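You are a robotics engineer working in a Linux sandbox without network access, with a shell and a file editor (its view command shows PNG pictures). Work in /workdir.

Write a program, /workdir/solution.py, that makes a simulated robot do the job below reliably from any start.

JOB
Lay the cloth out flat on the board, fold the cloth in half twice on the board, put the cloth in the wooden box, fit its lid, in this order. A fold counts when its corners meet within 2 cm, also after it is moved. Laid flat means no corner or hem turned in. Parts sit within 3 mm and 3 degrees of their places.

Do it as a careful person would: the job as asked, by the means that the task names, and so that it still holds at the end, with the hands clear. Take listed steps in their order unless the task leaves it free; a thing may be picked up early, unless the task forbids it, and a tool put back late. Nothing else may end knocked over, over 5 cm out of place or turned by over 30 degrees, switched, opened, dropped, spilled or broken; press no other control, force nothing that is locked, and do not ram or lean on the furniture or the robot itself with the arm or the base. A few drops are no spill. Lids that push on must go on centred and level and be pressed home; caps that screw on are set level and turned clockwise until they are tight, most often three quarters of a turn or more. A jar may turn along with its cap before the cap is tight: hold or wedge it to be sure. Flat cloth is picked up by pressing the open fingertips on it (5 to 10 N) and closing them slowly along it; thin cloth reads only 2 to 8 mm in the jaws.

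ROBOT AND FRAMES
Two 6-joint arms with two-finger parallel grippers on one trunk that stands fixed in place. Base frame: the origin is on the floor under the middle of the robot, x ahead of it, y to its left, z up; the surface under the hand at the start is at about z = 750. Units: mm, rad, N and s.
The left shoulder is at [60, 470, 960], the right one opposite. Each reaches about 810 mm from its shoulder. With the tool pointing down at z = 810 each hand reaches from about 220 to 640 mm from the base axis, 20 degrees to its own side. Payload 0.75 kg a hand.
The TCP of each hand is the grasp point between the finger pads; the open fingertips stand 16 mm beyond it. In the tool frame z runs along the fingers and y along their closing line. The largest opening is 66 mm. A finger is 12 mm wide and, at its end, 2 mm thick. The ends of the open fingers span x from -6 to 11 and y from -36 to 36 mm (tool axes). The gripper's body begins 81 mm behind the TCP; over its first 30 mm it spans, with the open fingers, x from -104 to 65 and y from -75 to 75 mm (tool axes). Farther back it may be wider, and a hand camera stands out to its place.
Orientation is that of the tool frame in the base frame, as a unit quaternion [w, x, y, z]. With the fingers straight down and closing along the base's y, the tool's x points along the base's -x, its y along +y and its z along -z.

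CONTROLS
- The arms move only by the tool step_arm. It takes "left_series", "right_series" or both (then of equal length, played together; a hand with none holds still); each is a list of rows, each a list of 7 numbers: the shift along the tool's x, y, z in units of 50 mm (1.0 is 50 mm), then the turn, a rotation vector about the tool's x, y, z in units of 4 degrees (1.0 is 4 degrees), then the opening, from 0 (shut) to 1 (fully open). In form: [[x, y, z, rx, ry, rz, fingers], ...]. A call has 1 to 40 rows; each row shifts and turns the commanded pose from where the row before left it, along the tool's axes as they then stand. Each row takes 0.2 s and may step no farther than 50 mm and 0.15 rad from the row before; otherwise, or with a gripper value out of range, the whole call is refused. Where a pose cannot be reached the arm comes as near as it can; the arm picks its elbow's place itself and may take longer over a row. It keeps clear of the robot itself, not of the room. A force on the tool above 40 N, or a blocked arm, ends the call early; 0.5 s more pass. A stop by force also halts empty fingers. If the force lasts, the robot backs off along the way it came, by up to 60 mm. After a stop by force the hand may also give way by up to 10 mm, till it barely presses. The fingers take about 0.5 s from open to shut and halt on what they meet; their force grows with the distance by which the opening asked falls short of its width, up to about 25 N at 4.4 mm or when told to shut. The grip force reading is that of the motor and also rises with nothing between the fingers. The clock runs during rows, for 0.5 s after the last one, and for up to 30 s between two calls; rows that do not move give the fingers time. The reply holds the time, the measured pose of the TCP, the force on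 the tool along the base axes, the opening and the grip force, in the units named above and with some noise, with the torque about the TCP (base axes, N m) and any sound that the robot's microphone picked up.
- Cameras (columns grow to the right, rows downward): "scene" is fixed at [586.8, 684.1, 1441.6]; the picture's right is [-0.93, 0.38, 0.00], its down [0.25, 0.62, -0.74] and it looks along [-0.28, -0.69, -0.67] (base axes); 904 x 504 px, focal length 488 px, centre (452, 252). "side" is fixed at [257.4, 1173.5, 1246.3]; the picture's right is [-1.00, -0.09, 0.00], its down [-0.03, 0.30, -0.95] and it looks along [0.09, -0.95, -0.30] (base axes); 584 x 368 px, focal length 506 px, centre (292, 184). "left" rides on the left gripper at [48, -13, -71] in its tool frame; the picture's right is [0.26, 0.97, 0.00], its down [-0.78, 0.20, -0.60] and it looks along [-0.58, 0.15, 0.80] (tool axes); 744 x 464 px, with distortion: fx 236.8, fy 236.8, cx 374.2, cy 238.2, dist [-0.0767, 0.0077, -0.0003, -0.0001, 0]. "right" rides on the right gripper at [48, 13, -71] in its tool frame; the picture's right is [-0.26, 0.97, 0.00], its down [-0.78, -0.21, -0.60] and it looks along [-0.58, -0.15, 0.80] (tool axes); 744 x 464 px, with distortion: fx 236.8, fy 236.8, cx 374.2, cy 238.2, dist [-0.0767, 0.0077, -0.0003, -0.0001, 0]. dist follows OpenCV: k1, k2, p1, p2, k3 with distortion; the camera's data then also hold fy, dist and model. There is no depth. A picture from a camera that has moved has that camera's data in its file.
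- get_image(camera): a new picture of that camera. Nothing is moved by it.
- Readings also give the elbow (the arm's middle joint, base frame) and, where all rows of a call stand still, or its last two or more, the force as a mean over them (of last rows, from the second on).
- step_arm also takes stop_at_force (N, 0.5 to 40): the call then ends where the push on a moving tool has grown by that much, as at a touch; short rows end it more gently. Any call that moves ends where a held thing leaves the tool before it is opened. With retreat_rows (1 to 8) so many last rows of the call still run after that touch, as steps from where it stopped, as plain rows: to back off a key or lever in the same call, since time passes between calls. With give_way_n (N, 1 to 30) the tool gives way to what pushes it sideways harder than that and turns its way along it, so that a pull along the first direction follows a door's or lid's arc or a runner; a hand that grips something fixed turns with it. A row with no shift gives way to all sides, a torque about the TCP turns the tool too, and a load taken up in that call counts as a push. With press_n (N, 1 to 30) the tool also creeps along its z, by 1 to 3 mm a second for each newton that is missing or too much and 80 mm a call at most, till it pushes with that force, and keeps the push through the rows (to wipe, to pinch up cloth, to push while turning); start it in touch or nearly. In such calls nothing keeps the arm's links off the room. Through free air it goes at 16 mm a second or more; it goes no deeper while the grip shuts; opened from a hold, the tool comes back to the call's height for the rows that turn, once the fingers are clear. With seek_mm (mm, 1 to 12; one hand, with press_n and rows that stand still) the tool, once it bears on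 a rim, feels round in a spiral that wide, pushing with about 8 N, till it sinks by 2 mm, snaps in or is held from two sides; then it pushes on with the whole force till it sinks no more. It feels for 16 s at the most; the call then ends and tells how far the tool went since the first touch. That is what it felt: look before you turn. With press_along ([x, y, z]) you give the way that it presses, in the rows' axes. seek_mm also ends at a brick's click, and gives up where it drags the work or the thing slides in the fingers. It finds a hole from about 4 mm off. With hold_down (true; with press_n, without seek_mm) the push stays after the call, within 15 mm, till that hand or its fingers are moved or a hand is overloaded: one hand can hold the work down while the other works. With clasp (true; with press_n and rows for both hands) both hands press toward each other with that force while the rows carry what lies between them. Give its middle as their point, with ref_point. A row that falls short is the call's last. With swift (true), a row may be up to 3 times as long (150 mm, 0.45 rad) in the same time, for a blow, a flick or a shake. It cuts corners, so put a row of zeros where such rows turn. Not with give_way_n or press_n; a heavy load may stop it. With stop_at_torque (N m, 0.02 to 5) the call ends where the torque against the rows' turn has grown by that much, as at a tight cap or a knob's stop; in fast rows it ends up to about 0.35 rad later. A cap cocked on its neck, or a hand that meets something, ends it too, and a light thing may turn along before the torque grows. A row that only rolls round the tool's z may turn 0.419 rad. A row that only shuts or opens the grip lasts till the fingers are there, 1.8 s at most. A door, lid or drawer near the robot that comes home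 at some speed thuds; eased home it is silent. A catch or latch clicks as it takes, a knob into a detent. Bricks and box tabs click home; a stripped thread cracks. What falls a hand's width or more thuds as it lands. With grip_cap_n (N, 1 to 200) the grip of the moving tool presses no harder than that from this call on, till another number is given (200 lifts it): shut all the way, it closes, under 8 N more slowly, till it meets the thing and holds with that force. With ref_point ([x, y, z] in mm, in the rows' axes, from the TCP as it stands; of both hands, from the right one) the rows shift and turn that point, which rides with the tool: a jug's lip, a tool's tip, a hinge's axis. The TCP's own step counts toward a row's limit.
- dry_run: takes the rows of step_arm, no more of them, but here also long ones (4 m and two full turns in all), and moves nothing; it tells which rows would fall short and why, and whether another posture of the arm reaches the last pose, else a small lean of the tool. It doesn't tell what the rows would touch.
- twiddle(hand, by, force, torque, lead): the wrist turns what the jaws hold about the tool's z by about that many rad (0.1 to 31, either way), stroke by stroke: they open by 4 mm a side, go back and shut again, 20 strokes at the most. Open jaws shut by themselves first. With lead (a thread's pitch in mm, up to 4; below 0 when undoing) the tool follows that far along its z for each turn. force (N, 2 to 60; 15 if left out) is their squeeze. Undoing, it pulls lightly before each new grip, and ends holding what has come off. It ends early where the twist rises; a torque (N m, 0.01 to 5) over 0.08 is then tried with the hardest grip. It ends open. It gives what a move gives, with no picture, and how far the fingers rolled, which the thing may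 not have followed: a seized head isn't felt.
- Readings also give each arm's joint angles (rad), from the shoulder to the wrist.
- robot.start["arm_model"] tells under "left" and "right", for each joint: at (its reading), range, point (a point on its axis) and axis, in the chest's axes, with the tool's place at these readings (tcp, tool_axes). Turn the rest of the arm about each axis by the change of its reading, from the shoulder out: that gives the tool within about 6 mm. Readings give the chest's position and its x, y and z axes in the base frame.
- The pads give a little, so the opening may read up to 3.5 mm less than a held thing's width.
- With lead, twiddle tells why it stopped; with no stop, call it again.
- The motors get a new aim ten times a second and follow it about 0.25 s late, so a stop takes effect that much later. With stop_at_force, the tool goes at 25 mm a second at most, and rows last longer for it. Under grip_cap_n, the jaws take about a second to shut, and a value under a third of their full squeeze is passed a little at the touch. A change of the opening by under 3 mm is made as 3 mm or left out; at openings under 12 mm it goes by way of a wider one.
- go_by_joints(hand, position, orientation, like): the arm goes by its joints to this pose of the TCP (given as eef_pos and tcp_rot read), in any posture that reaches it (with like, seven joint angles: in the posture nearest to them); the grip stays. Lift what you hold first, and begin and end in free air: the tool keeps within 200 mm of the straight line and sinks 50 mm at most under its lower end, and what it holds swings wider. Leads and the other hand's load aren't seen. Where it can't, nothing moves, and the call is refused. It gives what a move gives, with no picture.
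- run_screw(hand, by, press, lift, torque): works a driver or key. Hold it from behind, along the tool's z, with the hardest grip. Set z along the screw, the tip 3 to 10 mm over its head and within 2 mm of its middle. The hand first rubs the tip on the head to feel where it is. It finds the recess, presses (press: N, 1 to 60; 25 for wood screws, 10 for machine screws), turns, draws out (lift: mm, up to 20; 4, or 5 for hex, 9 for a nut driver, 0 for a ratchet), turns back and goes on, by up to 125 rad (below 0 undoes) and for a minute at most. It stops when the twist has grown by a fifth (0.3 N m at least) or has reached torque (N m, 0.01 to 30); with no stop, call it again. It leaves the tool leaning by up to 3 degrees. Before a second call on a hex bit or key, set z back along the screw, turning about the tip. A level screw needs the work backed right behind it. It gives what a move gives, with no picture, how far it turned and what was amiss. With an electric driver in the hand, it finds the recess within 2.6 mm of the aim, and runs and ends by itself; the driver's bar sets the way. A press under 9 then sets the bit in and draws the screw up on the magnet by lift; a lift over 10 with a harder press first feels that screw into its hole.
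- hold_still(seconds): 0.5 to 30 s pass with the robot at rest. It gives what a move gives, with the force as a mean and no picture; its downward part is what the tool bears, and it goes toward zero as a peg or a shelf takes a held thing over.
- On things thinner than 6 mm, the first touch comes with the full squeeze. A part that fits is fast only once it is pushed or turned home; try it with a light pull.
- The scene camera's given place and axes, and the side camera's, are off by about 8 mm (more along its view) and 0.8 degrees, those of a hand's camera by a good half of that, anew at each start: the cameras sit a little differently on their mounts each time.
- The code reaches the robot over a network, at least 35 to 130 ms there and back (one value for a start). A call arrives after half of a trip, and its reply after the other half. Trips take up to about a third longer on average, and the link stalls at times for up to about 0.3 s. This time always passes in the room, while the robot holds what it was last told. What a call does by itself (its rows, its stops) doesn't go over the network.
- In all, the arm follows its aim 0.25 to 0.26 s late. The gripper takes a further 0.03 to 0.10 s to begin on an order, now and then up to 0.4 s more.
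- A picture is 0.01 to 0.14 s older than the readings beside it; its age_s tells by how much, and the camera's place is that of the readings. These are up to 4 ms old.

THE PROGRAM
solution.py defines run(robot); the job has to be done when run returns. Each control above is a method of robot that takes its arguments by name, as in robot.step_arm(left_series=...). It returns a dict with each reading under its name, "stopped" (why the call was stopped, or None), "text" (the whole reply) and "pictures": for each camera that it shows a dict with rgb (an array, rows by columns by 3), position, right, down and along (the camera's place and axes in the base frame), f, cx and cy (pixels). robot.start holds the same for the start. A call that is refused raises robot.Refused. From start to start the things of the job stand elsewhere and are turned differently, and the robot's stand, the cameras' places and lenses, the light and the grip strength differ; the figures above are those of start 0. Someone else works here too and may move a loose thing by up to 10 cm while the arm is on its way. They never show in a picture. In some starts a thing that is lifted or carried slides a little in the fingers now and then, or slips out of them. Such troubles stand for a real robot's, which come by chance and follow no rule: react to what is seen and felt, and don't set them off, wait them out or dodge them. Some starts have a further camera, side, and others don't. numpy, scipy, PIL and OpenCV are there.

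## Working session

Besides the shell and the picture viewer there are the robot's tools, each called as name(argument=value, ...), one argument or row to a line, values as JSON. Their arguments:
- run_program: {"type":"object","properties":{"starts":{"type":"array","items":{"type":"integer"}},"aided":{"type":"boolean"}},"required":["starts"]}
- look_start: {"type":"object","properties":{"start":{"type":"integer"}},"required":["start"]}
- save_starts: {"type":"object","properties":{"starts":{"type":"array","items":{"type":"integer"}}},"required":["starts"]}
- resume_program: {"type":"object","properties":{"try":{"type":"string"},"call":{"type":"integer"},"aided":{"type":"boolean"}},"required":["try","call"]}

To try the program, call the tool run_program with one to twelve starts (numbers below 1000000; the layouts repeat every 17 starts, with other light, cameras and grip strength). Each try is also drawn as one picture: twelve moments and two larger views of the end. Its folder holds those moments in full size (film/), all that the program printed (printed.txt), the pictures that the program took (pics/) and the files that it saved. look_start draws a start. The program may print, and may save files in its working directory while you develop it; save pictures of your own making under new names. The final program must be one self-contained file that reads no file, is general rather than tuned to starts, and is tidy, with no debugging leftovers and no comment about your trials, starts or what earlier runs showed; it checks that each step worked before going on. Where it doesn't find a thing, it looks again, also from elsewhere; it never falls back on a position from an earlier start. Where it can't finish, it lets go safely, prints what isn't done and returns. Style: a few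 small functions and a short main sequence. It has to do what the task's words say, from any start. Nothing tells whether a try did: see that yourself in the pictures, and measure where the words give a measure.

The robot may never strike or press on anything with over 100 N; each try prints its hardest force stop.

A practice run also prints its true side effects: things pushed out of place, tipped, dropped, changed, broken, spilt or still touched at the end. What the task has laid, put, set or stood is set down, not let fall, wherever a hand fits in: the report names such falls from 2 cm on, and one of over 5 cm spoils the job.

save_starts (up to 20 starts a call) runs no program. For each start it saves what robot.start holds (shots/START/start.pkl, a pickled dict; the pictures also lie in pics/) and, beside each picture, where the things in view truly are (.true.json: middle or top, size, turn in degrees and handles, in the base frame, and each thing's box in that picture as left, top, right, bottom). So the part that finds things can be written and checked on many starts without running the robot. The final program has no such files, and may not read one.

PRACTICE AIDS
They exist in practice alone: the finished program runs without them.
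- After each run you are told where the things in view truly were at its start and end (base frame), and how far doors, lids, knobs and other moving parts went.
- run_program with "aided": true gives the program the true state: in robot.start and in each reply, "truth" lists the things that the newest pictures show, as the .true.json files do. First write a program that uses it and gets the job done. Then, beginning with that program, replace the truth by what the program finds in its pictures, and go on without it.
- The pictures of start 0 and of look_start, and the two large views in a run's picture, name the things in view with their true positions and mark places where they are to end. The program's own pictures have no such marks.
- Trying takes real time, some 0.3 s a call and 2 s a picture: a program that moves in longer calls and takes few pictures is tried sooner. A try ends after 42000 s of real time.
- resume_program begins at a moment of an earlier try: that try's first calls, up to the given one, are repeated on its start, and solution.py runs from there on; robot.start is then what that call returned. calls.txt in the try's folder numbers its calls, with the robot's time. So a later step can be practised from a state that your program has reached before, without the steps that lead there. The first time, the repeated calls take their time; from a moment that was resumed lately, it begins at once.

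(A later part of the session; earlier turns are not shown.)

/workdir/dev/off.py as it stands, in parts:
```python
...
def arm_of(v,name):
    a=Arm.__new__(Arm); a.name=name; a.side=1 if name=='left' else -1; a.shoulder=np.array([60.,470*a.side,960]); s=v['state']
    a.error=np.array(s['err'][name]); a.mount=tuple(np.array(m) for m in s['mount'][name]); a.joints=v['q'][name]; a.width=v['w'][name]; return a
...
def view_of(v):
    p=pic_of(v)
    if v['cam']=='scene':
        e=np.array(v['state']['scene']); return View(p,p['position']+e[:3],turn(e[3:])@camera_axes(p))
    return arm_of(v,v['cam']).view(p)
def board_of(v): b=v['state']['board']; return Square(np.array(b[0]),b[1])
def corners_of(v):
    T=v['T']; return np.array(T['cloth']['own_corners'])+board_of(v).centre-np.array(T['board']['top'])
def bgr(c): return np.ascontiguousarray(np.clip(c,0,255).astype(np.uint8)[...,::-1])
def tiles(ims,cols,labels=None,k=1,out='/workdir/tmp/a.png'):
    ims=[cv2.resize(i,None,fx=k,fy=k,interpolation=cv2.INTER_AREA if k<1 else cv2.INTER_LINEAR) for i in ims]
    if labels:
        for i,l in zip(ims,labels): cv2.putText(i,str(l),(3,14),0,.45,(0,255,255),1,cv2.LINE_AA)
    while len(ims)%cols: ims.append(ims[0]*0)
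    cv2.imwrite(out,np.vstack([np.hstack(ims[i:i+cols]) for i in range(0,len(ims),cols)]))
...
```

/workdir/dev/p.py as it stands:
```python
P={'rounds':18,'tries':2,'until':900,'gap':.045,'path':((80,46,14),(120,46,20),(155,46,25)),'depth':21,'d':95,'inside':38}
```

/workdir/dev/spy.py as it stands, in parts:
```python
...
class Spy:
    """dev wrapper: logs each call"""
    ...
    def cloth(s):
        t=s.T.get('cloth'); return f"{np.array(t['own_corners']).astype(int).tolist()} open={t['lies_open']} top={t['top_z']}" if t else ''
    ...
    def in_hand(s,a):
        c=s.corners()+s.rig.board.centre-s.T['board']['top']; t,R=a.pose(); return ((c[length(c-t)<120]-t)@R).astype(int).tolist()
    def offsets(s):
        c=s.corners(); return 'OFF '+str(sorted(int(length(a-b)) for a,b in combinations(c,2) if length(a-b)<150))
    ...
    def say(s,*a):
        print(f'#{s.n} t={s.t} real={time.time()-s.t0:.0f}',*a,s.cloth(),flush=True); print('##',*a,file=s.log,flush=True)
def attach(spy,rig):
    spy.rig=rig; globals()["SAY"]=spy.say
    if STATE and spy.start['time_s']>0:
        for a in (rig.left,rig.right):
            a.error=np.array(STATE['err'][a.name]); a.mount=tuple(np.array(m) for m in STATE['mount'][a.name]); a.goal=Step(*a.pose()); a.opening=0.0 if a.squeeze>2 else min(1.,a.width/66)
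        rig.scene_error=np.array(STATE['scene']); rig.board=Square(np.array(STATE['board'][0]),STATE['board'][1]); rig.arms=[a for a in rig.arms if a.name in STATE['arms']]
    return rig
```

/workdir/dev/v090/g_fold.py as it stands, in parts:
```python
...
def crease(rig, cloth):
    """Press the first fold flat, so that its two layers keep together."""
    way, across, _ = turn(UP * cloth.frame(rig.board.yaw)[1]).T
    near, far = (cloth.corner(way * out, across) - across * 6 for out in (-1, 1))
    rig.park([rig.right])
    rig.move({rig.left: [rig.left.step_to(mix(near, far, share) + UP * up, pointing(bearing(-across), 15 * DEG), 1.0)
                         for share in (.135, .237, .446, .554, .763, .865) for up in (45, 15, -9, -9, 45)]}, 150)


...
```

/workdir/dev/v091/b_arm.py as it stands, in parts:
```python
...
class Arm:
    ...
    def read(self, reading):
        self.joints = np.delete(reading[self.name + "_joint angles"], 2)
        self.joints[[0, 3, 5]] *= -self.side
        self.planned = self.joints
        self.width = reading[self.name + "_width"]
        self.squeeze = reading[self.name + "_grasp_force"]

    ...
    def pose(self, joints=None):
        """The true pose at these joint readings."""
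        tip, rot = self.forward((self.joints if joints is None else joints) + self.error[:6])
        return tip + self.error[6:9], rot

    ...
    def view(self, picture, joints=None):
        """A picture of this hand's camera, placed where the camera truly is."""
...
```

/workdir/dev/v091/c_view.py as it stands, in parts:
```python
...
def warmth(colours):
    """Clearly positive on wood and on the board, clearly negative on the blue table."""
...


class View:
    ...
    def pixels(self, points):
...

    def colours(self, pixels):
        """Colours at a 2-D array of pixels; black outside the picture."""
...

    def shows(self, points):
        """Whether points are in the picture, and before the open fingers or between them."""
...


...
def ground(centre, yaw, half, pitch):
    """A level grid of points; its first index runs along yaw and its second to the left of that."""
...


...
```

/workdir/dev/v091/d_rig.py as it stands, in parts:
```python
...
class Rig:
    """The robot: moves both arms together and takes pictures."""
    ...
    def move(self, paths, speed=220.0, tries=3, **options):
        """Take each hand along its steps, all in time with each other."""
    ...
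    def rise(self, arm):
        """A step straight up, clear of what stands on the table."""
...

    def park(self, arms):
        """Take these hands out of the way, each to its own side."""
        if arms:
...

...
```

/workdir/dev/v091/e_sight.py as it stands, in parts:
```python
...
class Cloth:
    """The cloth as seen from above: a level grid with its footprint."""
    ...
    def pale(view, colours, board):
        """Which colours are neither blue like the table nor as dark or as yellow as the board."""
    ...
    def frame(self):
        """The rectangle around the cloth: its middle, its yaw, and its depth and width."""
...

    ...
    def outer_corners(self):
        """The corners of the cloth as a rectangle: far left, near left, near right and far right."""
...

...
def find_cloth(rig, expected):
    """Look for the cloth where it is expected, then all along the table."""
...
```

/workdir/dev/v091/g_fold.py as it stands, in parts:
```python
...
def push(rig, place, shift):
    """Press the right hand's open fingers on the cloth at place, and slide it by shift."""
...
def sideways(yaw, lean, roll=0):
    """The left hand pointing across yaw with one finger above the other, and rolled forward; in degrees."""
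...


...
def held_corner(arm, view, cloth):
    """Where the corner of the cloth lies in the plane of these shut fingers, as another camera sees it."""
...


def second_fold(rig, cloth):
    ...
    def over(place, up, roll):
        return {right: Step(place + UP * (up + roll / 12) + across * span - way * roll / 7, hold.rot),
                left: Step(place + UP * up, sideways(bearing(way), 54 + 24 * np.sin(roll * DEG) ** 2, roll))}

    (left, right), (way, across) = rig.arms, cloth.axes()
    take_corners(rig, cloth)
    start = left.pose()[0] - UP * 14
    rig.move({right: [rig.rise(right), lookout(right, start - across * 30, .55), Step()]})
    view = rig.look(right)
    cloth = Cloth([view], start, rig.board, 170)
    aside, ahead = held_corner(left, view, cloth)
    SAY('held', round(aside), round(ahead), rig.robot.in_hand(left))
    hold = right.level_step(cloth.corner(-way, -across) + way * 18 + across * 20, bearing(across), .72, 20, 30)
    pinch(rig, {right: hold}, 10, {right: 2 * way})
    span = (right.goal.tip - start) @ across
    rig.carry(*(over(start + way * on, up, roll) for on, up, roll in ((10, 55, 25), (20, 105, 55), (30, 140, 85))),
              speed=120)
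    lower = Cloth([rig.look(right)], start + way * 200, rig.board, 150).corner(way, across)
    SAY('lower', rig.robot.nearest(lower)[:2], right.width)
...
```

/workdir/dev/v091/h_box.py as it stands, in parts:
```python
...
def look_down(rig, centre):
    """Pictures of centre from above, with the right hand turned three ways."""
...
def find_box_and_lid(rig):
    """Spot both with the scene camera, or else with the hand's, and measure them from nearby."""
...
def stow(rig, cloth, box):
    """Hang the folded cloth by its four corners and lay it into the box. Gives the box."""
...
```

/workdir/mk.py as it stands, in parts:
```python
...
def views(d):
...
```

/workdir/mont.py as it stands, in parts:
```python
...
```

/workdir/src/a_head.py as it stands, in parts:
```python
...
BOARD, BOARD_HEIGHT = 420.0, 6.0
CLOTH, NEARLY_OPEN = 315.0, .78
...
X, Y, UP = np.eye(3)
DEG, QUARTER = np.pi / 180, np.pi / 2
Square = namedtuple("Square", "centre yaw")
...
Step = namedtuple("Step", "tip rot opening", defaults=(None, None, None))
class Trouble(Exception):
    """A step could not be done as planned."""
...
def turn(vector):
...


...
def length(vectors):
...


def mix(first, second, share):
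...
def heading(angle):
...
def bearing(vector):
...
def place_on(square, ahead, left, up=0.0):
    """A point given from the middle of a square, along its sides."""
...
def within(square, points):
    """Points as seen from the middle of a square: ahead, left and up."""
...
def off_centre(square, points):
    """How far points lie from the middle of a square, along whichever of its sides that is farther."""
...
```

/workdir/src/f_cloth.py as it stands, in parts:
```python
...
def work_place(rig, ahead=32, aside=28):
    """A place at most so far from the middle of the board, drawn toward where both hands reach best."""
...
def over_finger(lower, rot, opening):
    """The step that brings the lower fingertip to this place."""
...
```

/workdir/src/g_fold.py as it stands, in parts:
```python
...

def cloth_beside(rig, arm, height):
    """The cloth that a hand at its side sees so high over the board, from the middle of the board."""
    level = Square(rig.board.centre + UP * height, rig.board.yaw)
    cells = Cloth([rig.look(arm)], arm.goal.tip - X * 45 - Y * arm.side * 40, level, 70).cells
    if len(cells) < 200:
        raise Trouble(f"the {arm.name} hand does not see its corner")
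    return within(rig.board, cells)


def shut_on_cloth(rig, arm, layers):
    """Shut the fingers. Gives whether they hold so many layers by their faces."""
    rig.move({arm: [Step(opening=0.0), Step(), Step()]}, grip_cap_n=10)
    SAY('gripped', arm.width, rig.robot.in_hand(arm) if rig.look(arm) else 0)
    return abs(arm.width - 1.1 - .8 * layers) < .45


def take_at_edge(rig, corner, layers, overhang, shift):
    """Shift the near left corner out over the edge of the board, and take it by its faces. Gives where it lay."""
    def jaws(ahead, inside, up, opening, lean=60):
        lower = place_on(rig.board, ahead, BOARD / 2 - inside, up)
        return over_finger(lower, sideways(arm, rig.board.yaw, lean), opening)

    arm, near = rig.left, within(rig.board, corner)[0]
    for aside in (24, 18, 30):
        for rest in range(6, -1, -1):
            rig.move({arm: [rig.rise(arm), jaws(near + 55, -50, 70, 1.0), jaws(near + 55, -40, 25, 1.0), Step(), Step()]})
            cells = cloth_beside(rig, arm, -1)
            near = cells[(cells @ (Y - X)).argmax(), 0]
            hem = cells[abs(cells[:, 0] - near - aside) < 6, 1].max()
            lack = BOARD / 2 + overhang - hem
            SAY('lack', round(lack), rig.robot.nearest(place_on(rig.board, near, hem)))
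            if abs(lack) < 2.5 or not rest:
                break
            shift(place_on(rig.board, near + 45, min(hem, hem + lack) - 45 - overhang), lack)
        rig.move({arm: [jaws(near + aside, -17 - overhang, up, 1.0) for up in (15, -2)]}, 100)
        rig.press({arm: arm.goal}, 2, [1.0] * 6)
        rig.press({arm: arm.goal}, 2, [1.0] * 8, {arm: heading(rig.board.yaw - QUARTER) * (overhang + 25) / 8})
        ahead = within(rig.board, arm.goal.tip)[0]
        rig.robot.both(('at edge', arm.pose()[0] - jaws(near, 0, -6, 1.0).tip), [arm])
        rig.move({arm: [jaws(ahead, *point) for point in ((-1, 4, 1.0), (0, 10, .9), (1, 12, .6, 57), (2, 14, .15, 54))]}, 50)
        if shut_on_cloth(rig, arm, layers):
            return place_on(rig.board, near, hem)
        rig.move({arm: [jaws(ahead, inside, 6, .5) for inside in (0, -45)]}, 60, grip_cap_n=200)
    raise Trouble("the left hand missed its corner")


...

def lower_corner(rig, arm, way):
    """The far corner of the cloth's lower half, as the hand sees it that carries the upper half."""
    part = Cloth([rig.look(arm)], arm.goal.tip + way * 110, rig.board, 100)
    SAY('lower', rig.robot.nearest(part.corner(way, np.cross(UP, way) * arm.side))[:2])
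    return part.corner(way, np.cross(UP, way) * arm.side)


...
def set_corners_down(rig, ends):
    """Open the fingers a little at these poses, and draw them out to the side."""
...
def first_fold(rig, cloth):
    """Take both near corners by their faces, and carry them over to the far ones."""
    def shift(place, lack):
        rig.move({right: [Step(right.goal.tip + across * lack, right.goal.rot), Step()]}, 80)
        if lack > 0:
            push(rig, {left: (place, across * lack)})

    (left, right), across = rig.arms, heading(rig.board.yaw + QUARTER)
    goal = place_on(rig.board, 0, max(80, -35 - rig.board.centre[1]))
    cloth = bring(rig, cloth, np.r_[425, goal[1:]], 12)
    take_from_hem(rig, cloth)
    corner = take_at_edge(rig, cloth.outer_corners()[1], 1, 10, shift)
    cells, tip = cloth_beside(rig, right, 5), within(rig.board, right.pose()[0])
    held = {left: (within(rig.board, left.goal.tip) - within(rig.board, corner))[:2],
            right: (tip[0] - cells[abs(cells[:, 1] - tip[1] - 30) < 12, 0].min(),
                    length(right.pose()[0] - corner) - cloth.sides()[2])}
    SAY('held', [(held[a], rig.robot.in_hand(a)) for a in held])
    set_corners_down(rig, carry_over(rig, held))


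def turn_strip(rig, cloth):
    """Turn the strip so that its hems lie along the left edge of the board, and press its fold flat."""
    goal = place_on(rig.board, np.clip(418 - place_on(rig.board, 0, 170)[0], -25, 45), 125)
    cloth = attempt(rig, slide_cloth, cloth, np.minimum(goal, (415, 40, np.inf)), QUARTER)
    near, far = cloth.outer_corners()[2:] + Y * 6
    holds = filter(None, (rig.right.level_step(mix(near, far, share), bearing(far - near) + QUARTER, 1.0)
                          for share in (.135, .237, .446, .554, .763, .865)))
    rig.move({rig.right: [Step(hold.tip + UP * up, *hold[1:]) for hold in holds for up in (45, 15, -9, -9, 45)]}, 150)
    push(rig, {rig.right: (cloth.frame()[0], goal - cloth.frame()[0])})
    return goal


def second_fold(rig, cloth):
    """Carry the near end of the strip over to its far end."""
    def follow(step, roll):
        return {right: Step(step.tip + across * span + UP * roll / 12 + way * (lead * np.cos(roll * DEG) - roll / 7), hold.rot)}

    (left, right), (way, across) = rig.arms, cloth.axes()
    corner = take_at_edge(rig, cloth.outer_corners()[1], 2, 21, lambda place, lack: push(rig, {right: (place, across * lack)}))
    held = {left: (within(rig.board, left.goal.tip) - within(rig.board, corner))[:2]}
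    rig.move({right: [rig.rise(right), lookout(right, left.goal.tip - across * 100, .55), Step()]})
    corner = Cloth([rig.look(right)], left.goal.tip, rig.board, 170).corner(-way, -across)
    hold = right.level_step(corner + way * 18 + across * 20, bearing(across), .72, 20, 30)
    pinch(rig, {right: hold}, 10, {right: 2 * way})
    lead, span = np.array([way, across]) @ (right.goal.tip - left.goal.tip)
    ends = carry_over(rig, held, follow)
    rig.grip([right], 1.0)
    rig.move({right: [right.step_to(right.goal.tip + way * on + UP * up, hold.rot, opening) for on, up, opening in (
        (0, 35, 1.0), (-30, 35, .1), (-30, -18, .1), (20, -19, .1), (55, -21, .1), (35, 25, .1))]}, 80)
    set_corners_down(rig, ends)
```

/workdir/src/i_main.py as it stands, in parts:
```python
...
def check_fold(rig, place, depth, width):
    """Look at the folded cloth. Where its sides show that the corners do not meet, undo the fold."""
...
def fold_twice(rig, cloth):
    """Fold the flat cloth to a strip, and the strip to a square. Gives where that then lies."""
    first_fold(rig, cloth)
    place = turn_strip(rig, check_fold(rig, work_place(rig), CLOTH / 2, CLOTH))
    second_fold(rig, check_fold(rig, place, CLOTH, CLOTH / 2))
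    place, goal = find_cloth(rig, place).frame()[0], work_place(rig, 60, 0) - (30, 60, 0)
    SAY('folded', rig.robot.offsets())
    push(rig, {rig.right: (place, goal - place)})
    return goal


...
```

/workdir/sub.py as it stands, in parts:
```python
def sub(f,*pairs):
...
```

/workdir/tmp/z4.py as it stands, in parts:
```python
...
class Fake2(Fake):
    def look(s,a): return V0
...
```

```bash
cd /workdir && ./pt
```

```text
#190 start [[565,-165,740],[564,148,740],[274,163,741],[253,-148,742]] open=0.97 top=753.0
#190 DO slide [11. 65. -3] -2 [[565,-165,740],[564,148,740],[274,163,741],[253,-148,742]] open=0.97 top=753.0
#201 flat? 0.96 [305. 312. 309. 309] [6. 8. 1. 3] [[580,-115,740],[589,193,734],[286,211,734],[273,-100,742]] open=0.96 top=750.0
#213 gripped 1.9 [[21,0,-52]] [[574,-123,740],[585,187,737],[275,179,741],[321,-101,794]] open=0.86 top=810.0
#219 lack -15 [-3. 2. 0] [[557,-131,740],[584,181,740],[278,204,739],[273,-85,788]] open=0.94 top=788.0
#222 lack -17 [-3. 3. 0] [[558,-131,740],[584,181,740],[278,205,739],[273,-98,791]] open=0.95 top=791.0
#225 lack -1 [-3. 3. -2] [[566,-129,740],[576,181,740],[266,189,741],[273,-114,791]] open=0.97 top=791.0
#229 at edge [27.3 0.9 0.5] [[566,-129,740],[576,181,740],[265,187,743],[272,-114,791]] open=0.97 top=791.0
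#233 gripped 1.9 [[24,4,-7]] [[566,-129,740],[575,181,739],[265,186,756],[273,-115,791]] open=0.96 top=791.0
#234 held [[ 27.3,-15.7],[[24,4,-7]],np.float6434.45184304985267,np.float64-41.37699269845365,[[15,1,-52]]] [[566,-129,740],[575,181,739],[265,186,756],[273,-115,791]] open=0.96 top=791.0
#238 top [1.9,[398,173,825],1.9,[392,-73,826]] [[518,-128,740],[520,180,740],[414,173,855],[403,-118,868]] open=0.57 top=868.0
#239 lower [-3. 2] [[518,-128,740],[520,180,740],[414,173,855],[403,-118,868]] open=0.57 top=868.0
#240 lower [-9. -6] [[518,-128,740],[520,180,740],[414,173,855],[403,-118,868]] open=0.57 top=868.0
#245 'laid',[[-0.4,-1. ,1.4],[0.2,1.6,0.6]] [1.9,[491,166,753],1.9,[477,-90,752]] [[520,-129,740],[520,180,740],[517,173,767],[488,-132,796]] open=0.49 top=796.0
#251 end OFF [15,19] [322.2 155.6 316.3 158. ] [[520,-129,740],[520,182,741],[525,171,750],[505,-141,745]] open=0.51 top=754.0
l185 l189 r190 l200 r201 r213 l219 l222 l225 l229 l233 r234 l236 r237 s238 l239 r240 l243 r244 s245 l250 r251 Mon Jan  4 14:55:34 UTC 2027
```

```bash
cd /workdir && python3 tmp/v8.py 095_start2 213,234,239,240,243,244,238,250,251 130 0 610 380 0.8 3
```

```text
(no output)
```

View /workdir/tmp/a.png

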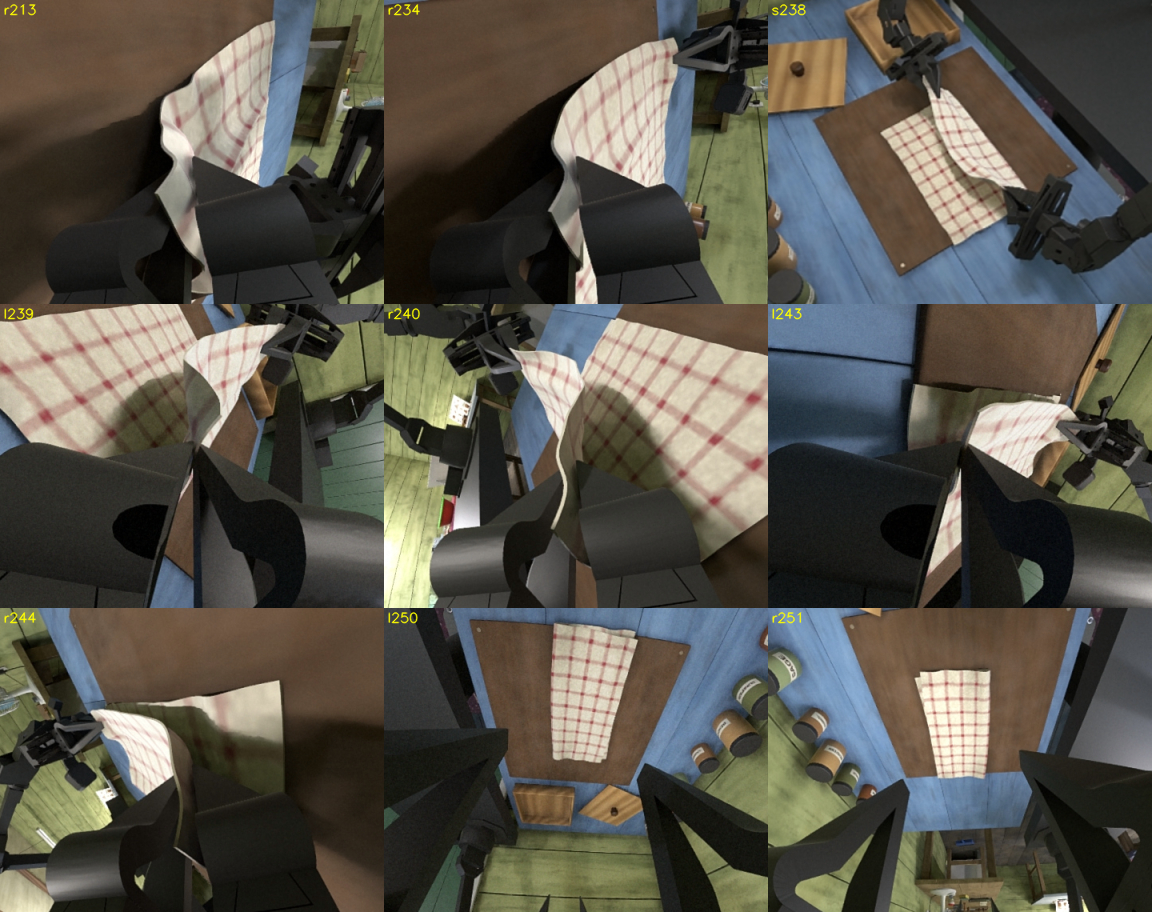

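```bash
cd /workdir; cat > tmp/h3.py <<'E'
exec(open('/workdir/dev/off.py').read())
ims=[];L=[]
for arg in sys.argv[1:]:
    d,N=arg.split(':')
    for v in mk.views(d):
        if str(v['n']) not in N.split(','): continue
        a=arm_of(v,'left' if v['cam']=='right' else 'right'); t,R=a.pose(); B=board_of(v); V=view_of(v)
        plane=ground(np.zeros(3),0,80,1)[...,(1,2,0)]; col=V.colours(V.pixels(t+plane@R.T)); pale=Cloth.pale(V,col,B)
        im=bgr(col); m=im.copy(); m[pale]=m[pale]//2+np.uint8([127,0,0])
        c=corners_of(v); c=(c[length(c-t)<100]-t)@R
        for q in c: cv2.circle(im,(int(q[0]+80),int(q[2]+80)),1,(255,0,0),-1)
        cv2.circle(im,(80,80),1,(0,255,0),-1)
        ims.append(np.vstack([im,m])); L.append(d[:3]+v['cam'][0]+str(v['n']))
tiles(ims,len(ims),L,1.3)
E
python3 tmp/h3.py 092_start2:218,233,234 093_start2:239 095_start2:225,233,234
```

```text
(no output)
```

View /workdir/tmp/a.png

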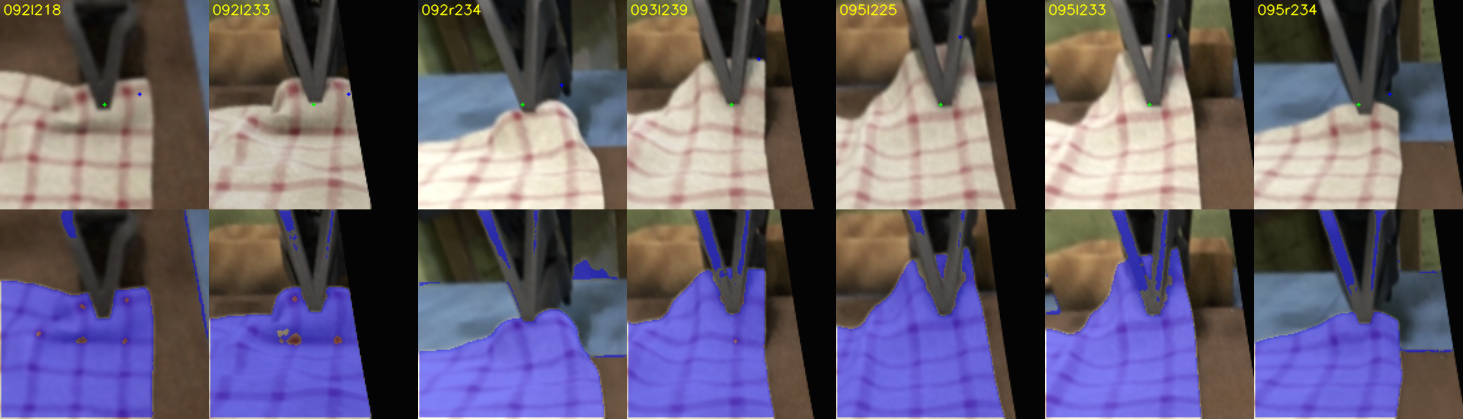

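```bash
cd /workdir && cat > tmp/h4.py <<'E'
exec(open('/workdir/dev/off.py').read())
ims=[];L=[]
for d in sorted(sum([glob.glob(f'/workdir/runs/{r}_*') for r in sys.argv[1].split(',')],[])):
    d=d.split('/')[-1]
    for v in mk.views(d):
        if v['cam']=='scene' or 'fold' not in v['where'] or not 1<v['w'][v['cam']]<13: continue
        a=arm_of(v,v['cam']); t,R=a.pose(); B=board_of(v)
        if R[0,0]<.9 or t[2]>B.centre[2]+50: continue
        V=view_of(v); c=corners_of(v); c=c[(length(c-t)<100)&(c[:,2]<B.centre[2]+16)]; way,across,_=turn(UP*B.yaw).T
        C=Cloth([V],t+way*20+across*a.side*15,B,60)
        col=V.colours(V.pixels(C.points)); im=bgr(col*1.3); m=im.copy(); m[C.mask]=m[C.mask]//2+np.uint8([127,0,0])
        r,g,b=np.moveaxis(col,-1,0)
        k=ndimage.binary_opening(ndimage.binary_closing((r<1.2*g)&(r>.95*b)&(g>40),np.ones((3,3))),np.ones((3,3))); m2=im.copy(); m2[k]=m2[k]//2+np.uint8([127,0,0])
        for q in c: im[tuple(np.clip(((q-C.points[0,0])[:2]/2).round().astype(int),0,60))]=(255,0,0)
        ims.append(np.vstack([im,m,m2])); L.append(d[:3]+d[9:]+v['cam'][0]+str(v['n'])+' '+str(round(t[2]-B.centre[2])))
tiles(ims[-10:],min(10,len(ims)),L[-10:],2.3)
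E
python3 tmp/h4.py 089,091,092,095
```

```text
(no output)
```

View /workdir/tmp/a.png

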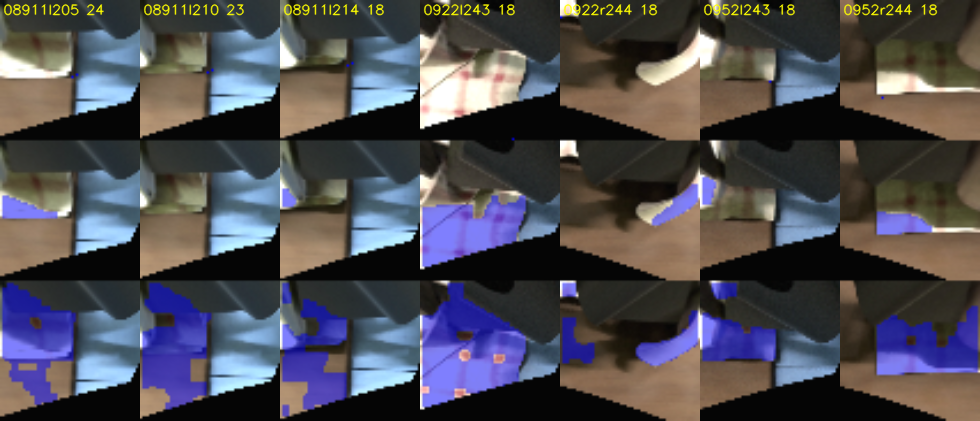

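```bash
cd /workdir && python3 - <<'E'
from sub import sub
sub('src/g_fold.py','def lower_corner','''def held_corner(rig, arm, view):
    """How far the corner in these fingers lies to their side and behind their tips, as the other hand sees it."""
    tip, rot = arm.pose()
    plane = ground(np.zeros(3), 0, 70, 1)[..., (1, 2, 0)]
    colours = view.colours(view.pixels(tip + plane @ rot.T))
    red = colours[..., 0]
    pale = Cloth.pale(view, colours, rig.board) & (red > .55 * np.median(red[80:110, 50:90]))
    parts = ndimage.label(ndimage.binary_fill_holes(ndimage.binary_opening(pale, np.ones((3, 3)))))[0]
    pale = parts == np.bincount(parts.ravel(), minlength=2)[1:].argmax() + 1
    finger = plane[ndimage.binary_closing(pale, np.ones((1, 31))) & ~pale & (length(plane - 4 * X) < 16)]
    end = finger[finger[:, 2] > finger[:, 2].max() - 4].mean(0) - 4 * X if len(finger) > 15 else np.zeros(3)
    cells = plane[pale] - end
    if (length(cells) < 20).sum() < 100:
        raise Trouble(f"the corner in the {arm.name} hand is not in view")
    aside, _, ahead = cells[(cells @ (X - 1.3 * UP)).argmax()]
    aside = mix(aside, cells[cells[:, 2] < 12, 0].max(), .6)
    SAY('held', round(aside), round(ahead), end[::2].round(), rig.robot.in_hand(arm))
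    return aside, min(ahead, -7)


def lower_corner''',
("    corner = take_at_edge(rig, cloth.outer_corners()[1], 1","    set_corners_down(rig, carry"),'''    take_at_edge(rig, cloth.outer_corners()[1], 1, 10, shift)
    held = {arm: held_corner(rig, arm, rig.look(other)) for arm, other in permutations(rig.arms)}
''',
"corner = take_at_edge(rig, cloth.outer_corners()[1], 2","take_at_edge(rig, cloth.outer_corners()[1], 2",
"    held = {left: (within(rig.board, left.goal.tip) - within(rig.board, corner))[:2]}\n","",
"    corner = Cloth([rig.look(right)], left","    view = rig.look(right)\n    held = {left: held_corner(rig, left, view)}\n    corner = Cloth([view], left",
" Gives where it lay.","","return place_on(rig.board, near, hem)","return",
('def cloth_beside','def shut_on_cloth'),'''def hem_at_edge(rig, near, aside):
    """Look from beside the board. Gives how far ahead the near left corner lies, and how far left the hem beside it."""
    arm, level = rig.left, Square(rig.board.centre - UP, rig.board.yaw)
    rig.move({arm: [rig.rise(arm), at_edge(rig, near + 55, -50, 70), at_edge(rig, near + 55, -40, 25), Step(), Step()]})
    cells = within(rig.board, Cloth([rig.look(arm)], arm.goal.tip - (45, 40, 0), level, 70).cells)
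    if len(cells) < 200:
        raise Trouble("the left hand does not see its corner")
    near = cells[(cells @ (Y - X)).argmax(), 0]
    return near, cells[abs(cells[:, 0] - near - aside) < 6, 1].max(initial=0)


def at_edge(rig, ahead, inside, up, opening=1.0, lean=60):
    """The left hand's pose with its lower fingertip so far inside the left edge of the board."""
    lower = place_on(rig.board, ahead, BOARD / 2 - inside, up)
    return over_finger(lower, sideways(rig.left, rig.board.yaw, lean), opening)


''',
('    def jaws(ahead','    arm, near'),'',
("            rig.move({arm: [rig.rise(arm), jaws(near + 55","            lack = BOARD"),"            near, hem = hem_at_edge(rig, near, aside)\n")
s=open('src/g_fold.py').read()
import re
s=re.sub(r'(?<![.\w])jaws\(','at_edge(rig, ',s); open('src/g_fold.py','w').write(s)
E
cat > tmp/h5.py <<'E'
exec(open('/workdir/dev/off.py').read())
from types import SimpleNamespace as N_
for arg in sys.argv[1:]:
    d,N=arg.split(':')
    for v in mk.views(d):
        if str(v['n']) not in N.split(','): continue
        a=arm_of(v,'left' if v['cam']=='right' else 'right'); t,R=a.pose(); c=corners_of(v); c=((c[length(c-t)<100]-t)@R).astype(int).tolist()
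        SAY=lambda *x:print(d,v['n'],*x)
        held_corner(N_(board=board_of(v),robot=N_(in_hand=lambda a:c)),a,view_of(v))
E
for s in 0 3 7 11 16; do grep -m1 'pic right second_fold/look\|pic right take_corners/look' runs/091_start$s/log.txt | cut -d' ' -f1 | sed "s/^/091_start$s:/"; done > tmp/l.txt
python3 tmp/h5.py 092_start2:218,233,234 093_start2:239 095_start2:225,233,234 $(cat tmp/l.txt)
```

```text
092_start2 218 held 39 -21 [-5.  1.] [[27, -11, -7]]
092_start2 233 held 32 -15 [-3. -4.] [[27, -11, -7]]
092_start2 234 held 37 -5 [1. 5.] [[30, 18, -14]]
093_start2 239 held 27 -31 [-2. -2.] [[21, 1, -34]]
095_start2 225 held 30 -38 [-0. -1.] [[15, 1, -51]]
095_start2 233 held 30 -40 [-0. -1.] [[15, 1, -52]]
095_start2 234 held 28 -1 [1. 5.] [[24, 4, -7]]
091_start0 208 held 21 -5 [5. 1.] [[19, -5, -5], [5, -5, -21]]
091_start3 197 held 30 -11 [-2. -2.] [[16, -1, -24], [26, 5, -13]]
091_start7 205 held 22 -17 [1. 0.] [[14, -2, -28], [15, 2, -19]]
091_start11 449 held 27 2 [-2.  3.] [[2, -3, -24], [23, -10, 5]]
091_start16 139 held 19 -12 [ 3. -2.] [[15, -2, -28], [1, 0, -16]]
```

```bash
cd /workdir && python3 - <<'E'
from sub import sub
sub('src/g_fold.py',"    return aside, min(ahead, -7)","    return aside, min(ahead - 5, -7)")
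E
sed -i "s/'inside':38/'inside':33/" dev/p.py
cat > dev/e37.py <<'E'
def fetch(*a): raise SystemError
def run(robot):
    spy=Spy(robot); rig=attach(spy,Rig(spy))
    try:
        place=fold_twice(rig,find_cloth(rig,work_place(rig)))
        box,_=find_box_and_lid(rig)
        box=stow(rig,check_fold(rig,place,CLOTH/2,CLOTH/2),box)
        cloth=Cloth(look_down(rig,box.centre),box.centre,rig.board,200)
        SAY('in box',round(cloth.share,2),off_centre(box,cloth.cells).max().round(),rig.robot.offsets())
    except Exception: import traceback; spy.say(traceback.format_exc()[-400:])
    print(' '*3000)
E
./mk.py dev/p.py+dev/e37.py 076_start2 184
```

```text
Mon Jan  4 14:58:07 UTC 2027
```

resume_program(
  try="076_start2",
  call=184,
  aided=true,
)

```text
start 2: the program ran to its end; ended at 625 s after 133 calls; force stops 0; side effects: none; picture: runs/096_start2/film.png
truly, at the start (base frame, mm): cloth middle [427.0, 351.0, 755.0], its own corners [[405.0, 417.0, 734.0], [342.0, 364.0, 741.0], [535.0, 308.0, 734.0], [442.0, 409.0, 734.0]], 22% lying open; board top [421.0, -32.0, 739.0], turned -91.0 degrees; cloth box top [324.0, -381.0, 739.0], turned -91.0 degrees; wooden lid middle [600.0, -383.0, 755.0], turned -117.0 degrees; wooden box middle [324.0, -381.0, 755.0], turned -91.0 degrees
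truly, at the end (base frame, mm): cloth middle [470.0, 126.0, 744.0], its own corners [[540.0, 193.0, 735.0], [498.0, 113.0, 755.0], [550.0, 196.0, 736.0], [544.0, 189.0, 738.0]], 27% lying open; board top [421.0, -32.0, 739.0], turned -91.0 degrees; cloth box top [324.0, -381.0, 739.0], turned -91.0 degrees; wooden lid middle [600.0, -383.0, 755.0], turned -117.0 degrees
```

```bash
cd /workdir && ./pt | grep -v fit | cut -c1-175
```

```text
#190 DO slide [11. 65. -3] -2 [[565,-165,740],[564,148,740],[274,163,741],[253,-148,742]] open=0.97 top=753.0
#201 flat? 0.95 [302. 312. 309. 307] [6. 8. 2. 2] [[578,-118,740],[591,189,735],[286,210,734],[273,-102,742]] open=0.96 top=751.0
#213 gripped 1.5 [[23,2,-43]] [[576,-124,740],[587,186,737],[277,174,741],[318,-99,790]] open=0.86 top=807.0
going on from the pose as read: it found no way there; nothing moved
#218 lack -11 [-3. 6. 2] [[564,-130,740],[585,182,740],[279,196,737],[273,-85,787]] open=0.91 top=787.0
#221 lack -11 [-2. 4. 1] [[564,-130,740],[585,182,740],[280,198,738],[271,-95,783]] open=0.93 top=783.0
#224 lack -13 [-2. 4. 1] [[565,-130,740],[585,182,740],[280,200,738],[271,-104,786]] open=0.95 top=786.0
#227 lack 1 [-2. 3. -2] [[572,-129,740],[580,180,740],[270,187,741],[271,-119,783]] open=0.96 top=783.0
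#231 at edge [24.8 1.1 0. ] [[572,-129,740],[580,180,740],[271,185,742],[271,-119,783]] open=0.96 top=783.0
#235 gripped 1.9 [[22,3,-4]] [[572,-129,740],[580,180,740],[271,183,756],[271,-119,783]] open=0.96 top=783.0
#236 held 26 1 [2. 6] [[22,3,-4]] [[572,-129,740],[580,180,740],[271,183,756],[271,-119,783]] open=0.96 top=783.0
#237 held 26 -34 [-1. -2] [[18,1,-44]] [[572,-129,740],[580,180,740],[271,183,756],[271,-119,783]] open=0.96 top=783.0
#241 top [1.9,[399,174,824],1.5,[395,-85,825]] [[527,-132,740],[529,175,740],[418,169,848],[411,-123,864]] open=0.6 top=864.0
#242 lower [-3. 3] [[527,-132,740],[529,175,740],[418,169,849],[411,-123,864]] open=0.6 top=864.0
#243 lower [-12. -7] [[527,-132,740],[529,175,740],[418,169,848],[411,-123,864]] open=0.6 top=864.0
#248 'laid',[[ 0.1,-1.8,1.5],[0.6,1. ,2.8]] [1.9,[501,170,753],1.5,[492,-97,755]] [[529,-133,740],[529,175,740],[528,175,762],[511,-133,794]] open=0.5 top=794.0
#254 check 157.5 315.0 [ 3. -2. 3. 1] 0.5 OFF [8,12] [[529,-133,740],[529,176,740],[532,172,747],[521,-141,744]] open=0.5 top=751.0
#254 DO turn [-43. 21. -2] 1 [[529,-133,740],[529,176,740],[532,172,747],[521,-141,744]] open=0.5 top=751.0
#265 flat? 0.49 [[574,122,740],[264,120,740],[269,122,751],[579,117,744]] open=0.5 top=752.0
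#275 check 315.0 157.5 [-3. 5. -6. -6] 0.48 OFF [8,8] [[580,163,741],[265,164,741],[270,166,747],[585,157,745]] open=0.49 top=754.0
#277 lack 42 [-3. -4. -2] [[580,163,741],[265,164,741],[270,166,747],[585,157,745]] open=0.49 top=754.0
#282 lack 1 [ 19. -11. 3] [[591,159,740],[283,207,734],[288,211,736],[595,153,744]] open=0.49 top=757.0
#286 at edge [35.5 2.8 0.7] [[592,159,740],[296,206,734],[294,206,735],[596,153,744]] open=0.48 top=761.0
#290 gripped 2.7 [[32,34,-8],[48,28,-20]] [[592,160,741],[312,203,734],[296,209,746],[595,154,745]] open=0.47 top=771.0
#293 held 55 -14 [-1. -2] [[30,34,-9],[47,29,-20]] [[592,160,741],[314,203,734],[297,210,745],[595,154,745]] open=0.48 top=771.0
#302 top [2.7,[450,174,827],3.0,[452,83,838]] [[540,193,736],[415,138,845],[501,192,846],[544,189,744]] open=0.24 top=871.0
#303 lower [-4. -6] [[540,193,736],[416,138,844],[501,192,846],[544,189,744]] open=0.24 top=870.0
#310 'laid',[[-0.1,0.2,0.3]] [2.7,[486,166,752],6.5,[526,75,805]] [[540,193,736],[501,106,759],[541,195,760],[544,189,744]] open=0.26 top=774.0
#316 folded OFF [6,9,10,90,92,99] [[540,193,735],[498,113,755],[550,196,736],[544,189,738]] open=0.27 top=767.0
#316 e "solution.py",line 731,in push
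 holds = {arm: within_reacharm.level_stepplace,-arm.side * QUARTER,opening,30,30
 ~~~~~~~~~~~~^^^^^^^^^^^^^^^^^^^^^^^^^^^^^^^^^^^^^^^^^^^^^^^^^^^^^^^^^^^^^
 File "solution.py",line 657,in within_reach
 raise Trouble"a hand does not reach the place that it needs"
<run_path>.Trouble: a hand does not reach the place that it needs
 [[540,193,735],[498,113,755],[550,196,736],[544,189,738]] open=0.27 top=767.0
l185 l189 r190 l200 r201 r213 l218 l221 l224 l227 l231 l235 r236 l237 l239 r240 s241 l242 r243 l246 r247 s248 l253 r254 l264 r265 l274 r275 l277 l282 l286 l290 r293 l300 r301 
```

```bash
cd /workdir; python3 tmp/v8.py 096_start2 277,282,286,290,293,275 150 0 630 380 0.8 3
```

```text
(no output)
```

View /workdir/tmp/a.png

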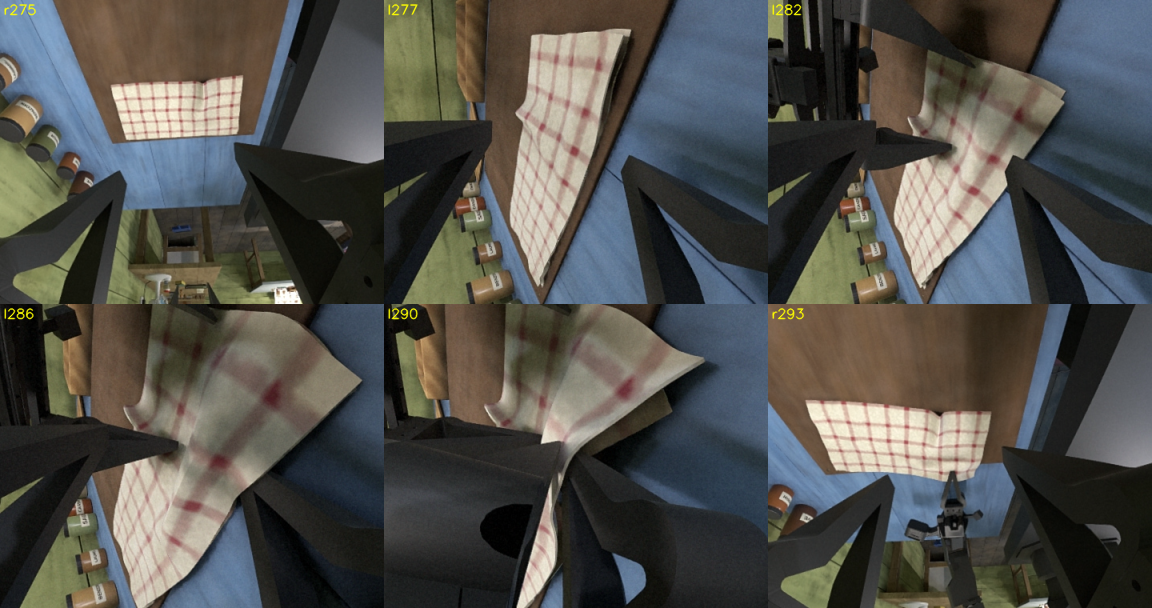

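```bash
cd /workdir; cat > tmp/h6.py <<'E'
exec(open('/workdir/dev/off.py').read())
ims=[];L=[]
for d in sorted(sum([glob.glob(f'/workdir/runs/{r}_*') for r in sys.argv[1].split(',')],[])):
    d=d.split('/')[-1]
    for v in mk.views(d):
        if not v['where'].endswith('hem_at_edge/look'): continue
        a=arm_of(v,v['cam']); t,R=a.pose(); B=board_of(v); V=view_of(v); c=corners_of(v); c=c[length(c-t)<140]
        C=Cloth([V],t-(45,40,0),Square(B.centre-UP,B.yaw),70)
        col=V.colours(V.pixels(C.points)); im=bgr(col); m=im.copy(); m[C.mask]=m[C.mask]//2+np.uint8([127,0,0])
        for q in c: im[tuple(np.clip(((q-C.points[0,0])[:2]/2).round().astype(int),0,70))]=(255,0,0)
        ims.append(np.vstack([im,m])); L.append(d[:3]+d[9:]+v['cam'][0]+str(v['n']))
tiles(ims[-24:],min(8,len(ims)),L[-24:],2)
E
python3 tmp/h6.py 096
```

```text
(no output)
```

View /workdir/tmp/a.png

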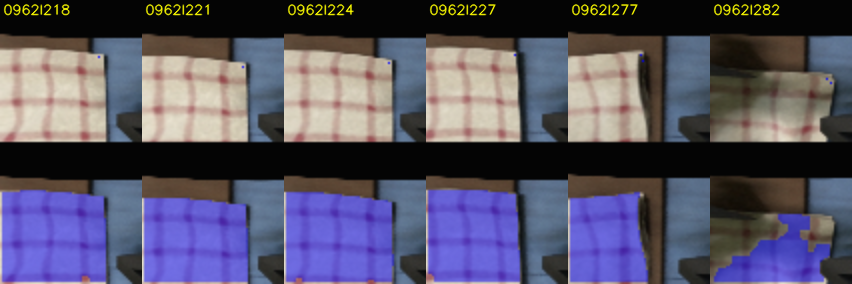

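```bash
cd /workdir && python3 - <<'E'
from sub import sub
sub('src/g_fold.py',
"    arm, level = rig.left, Square(rig.board.centre - UP, rig.board.yaw)\n","    arm, points = rig.left, ground(place_on(rig.board, near, BOARD / 2, -1), rig.board.yaw, 50, 1.5)\n",
("    cells = within(rig.board, Cloth([rig.look(arm)]","    if len(cells) < 200"),'''    view, cells = rig.look(arm), within(rig.board, points)
    colours = view.colours(view.pixels(points))
    jutting = (cells[..., 1] > BOARD / 2 + 5) & (warmth(colours) > 0) & (colours[..., 0] > 80) & view.shows(points)
    cells = cells[ndimage.binary_opening(jutting | Cloth.pale(view, colours, rig.board), np.ones((4, 4)))]
''',
"{arm: heading(rig.board.yaw - QUARTER) * (overhang + 25) / 8})","{arm: (at_edge(rig, near + aside, 8, 0).tip - arm.goal.tip) * (X + Y) / 8})",
"for aside in (24, 18, 30):","for aside in (20, 26, 16):",
"place_on(rig.board, near + 45, min(hem, hem + lack) - 45 - overhang)","place_on(rig.board, near + 60, min(hem, hem + lack) - 45 - overhang)",
"outer_corners()[1], 2, 21,","outer_corners()[1], 2, 18,",
"-25, 45), 125)","-25, 45), 140)",
"    push(rig, {rig.right: (cloth.frame()[0], goal - cloth.frame()[0])})","    rig.park([rig.right])\n    push(rig, {rig.left: (cloth.frame()[0] + Y * 25, goal - cloth.frame()[0])})")
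sub('src/i_main.py',"(place, goal - place)","(place + heading(bearing(goal - place)) * 35, goal - place)")
E
cat > dev/e38.py <<'E'
def first_fold(*a): pass
E
./mk.py dev/p.py+dev/e37.py+dev/e38.py 096_start2 254
```

```text
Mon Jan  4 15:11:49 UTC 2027
```

resume_program(
  try="096_start2",
  call=254,
  aided=true,
)

```text
start 2: the program ran to its end; ended at 789 s after 162 calls; force stops 0; side effects: none; picture: runs/097_start2/film.png
truly, at the start (base frame, mm): cloth middle [427.0, 351.0, 755.0], its own corners [[405.0, 417.0, 734.0], [342.0, 364.0, 741.0], [535.0, 308.0, 734.0], [442.0, 409.0, 734.0]], 22% lying open; board top [421.0, -32.0, 739.0], turned -91.0 degrees; cloth box top [324.0, -381.0, 739.0], turned -91.0 degrees; wooden lid middle [600.0, -383.0, 755.0], turned -117.0 degrees; wooden box middle [324.0, -381.0, 755.0], turned -91.0 degrees
truly, at the end (base frame, mm): cloth middle [328.0, -388.0, 748.0], its own corners [[413.0, -335.0, 747.0], [407.0, -319.0, 751.0], [410.0, -320.0, 751.0], [416.0, -337.0, 746.0]], 24% lying open; board top [421.0, -32.0, 739.0], turned -91.0 degrees; cloth box top [324.0, -381.0, 739.0], turned -91.0 degrees; wooden lid middle [600.0, -383.0, 755.0], turned -117.0 degrees; wooden box middle [324.0, -381.0, 755.0], turned -91.0 degrees
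```

```bash
cd /workdir && ./pt | grep -v fit | cut -c1-175
```

```text
#263 check 157.5 315.0 [ 1. -1. 1. 2] 0.5 OFF [8,13] [[530,-132,740],[529,177,741],[532,172,747],[521,-141,744]] open=0.5 top=751.0
#263 DO turn [-43. 21. -2] 1 [[530,-132,740],[529,177,741],[532,172,747],[521,-141,744]] open=0.5 top=751.0
#274 flat? 0.49 [[575,122,740],[265,120,740],[270,123,747],[581,115,744]] open=0.49 top=754.0
#285 check 315.0 157.5 [ 0. 3. -8. -1] 0.49 OFF [8,10] [[574,176,740],[261,170,740],[266,173,746],[580,169,745]] open=0.49 top=751.0
#287 lack 35 [-4. -6. -1] [[574,176,740],[261,170,740],[266,173,746],[580,169,745]] open=0.49 top=751.0
#292 lack -14 [-6. 3. 5] [[588,173,740],[279,210,734],[284,212,736],[593,166,743]] open=0.49 top=754.0
#299 lack -5 [-4. -2. 5] [[588,173,740],[281,206,734],[286,207,743],[593,166,745]] open=0.5 top=749.0
#306 lack -7 [-4. -1. 5] [[588,173,740],[282,207,734],[287,208,742],[593,166,744]] open=0.5 top=749.0
#314 lack -5 [-5. -4. 5] [[588,174,740],[284,208,734],[288,208,742],[593,167,744]] open=0.5 top=749.0
#321 lack -7 [-5. -2. 5] [[588,174,740],[285,208,734],[290,209,742],[593,167,744]] open=0.5 top=749.0
#328 lack -8 [-3. -2. 5] [[589,174,740],[286,209,734],[291,210,740],[594,167,743]] open=0.5 top=749.0
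#332 at edge [27.3 2.5 0.9] [[589,174,740],[293,184,734],[287,196,742],[594,167,744]] open=0.49 top=761.0
#336 gripped 1.9 [[19,30,-5],[17,-4,-32]] [[589,174,740],[293,198,734],[295,199,778],[594,167,744]] open=0.49 top=778.0
#339 lack -1 [-7. -5. 5] [[589,174,740],[292,205,734],[290,208,743],[594,167,744]] open=0.5 top=750.0
#343 at edge [35.9 0.7 1.7] [[589,174,740],[295,197,734],[288,203,751],[594,167,744]] open=0.49 top=759.0
#347 gripped 2.7 [[32,8,-22],[31,-3,-27]] [[589,174,740],[289,200,763],[290,197,775],[594,167,744]] open=0.49 top=775.0
#350 held 42 -26 [-3. -2] [[32,8,-22],[31,-4,-27]] [[589,174,740],[289,200,763],[290,196,776],[594,167,744]] open=0.49 top=776.0
#359 top [2.7,[429,174,826],3.8,[422,81,837]] [[537,179,740],[451,178,872],[455,190,861],[542,172,744]] open=0.28 top=872.0
#360 lower [2. 2] [[537,179,740],[451,178,872],[455,190,861],[542,172,744]] open=0.28 top=872.0
#367 'laid',[[ 0.8,-0.7,2.7]] [2.7,[499,150,755],6.1,[520,58,804]] [[537,179,740],[540,161,781],[533,174,773],[542,172,745]] open=0.25 top=781.0
#373 folded OFF [4,4,7,16,18,22] [[537,179,740],[550,168,754],[540,177,742],[542,173,741]] open=0.26 top=764.0
#395 check 157.5 157.5 [ 2. 1. -7. 1] 0.25 OFF [4,5,8,16,19,23] [[462,-14,740],[475,-26,755],[465,-16,742],[467,-21,741]] open=0.26 top=763.0
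#402 pinched 2.7 [[462,-27,748],[461,-27,752],[465,-27,760],[464,-27,743]] open=0.24 top=768.0
#416 in box 0.24 93.0 OFF [3,3,15,17,18,20] [[413,-335,747],[407,-319,751],[410,-320,751],[416,-337,746]] open=0.24 top=766.0
l255 l259 r260 l262 r263 l273 r274 l284 r285 l287 l292 l299 l306 l314 l321 l328 l332 l336 l339 l343 l347 r350 l357 r358 s359 l360 l365 r366 s367 l372 r373 s380 r382 r384 r386 
```

```bash
cd /workdir; grep ' pic ' runs/097_start2/log.txt | tail -9 | cut -c1-40 | tr '\n' ';'; python3 tmp/v8.py 097_start2 332,343,350,359,366,373,395,402,414 190 0 570 300 1 3
```

```text
392 pic right find_box_and_lid/look_down;394 pic left check_fold/find_cloth/surve;395 pic right check_fold/find_cloth/surv;402 pic right stow/both/look;406 pic right stow/look;407 pic scene stow/scene;412 pic right look_down/look;414 pic right look_down/look;416 pic right look_down/look;
```

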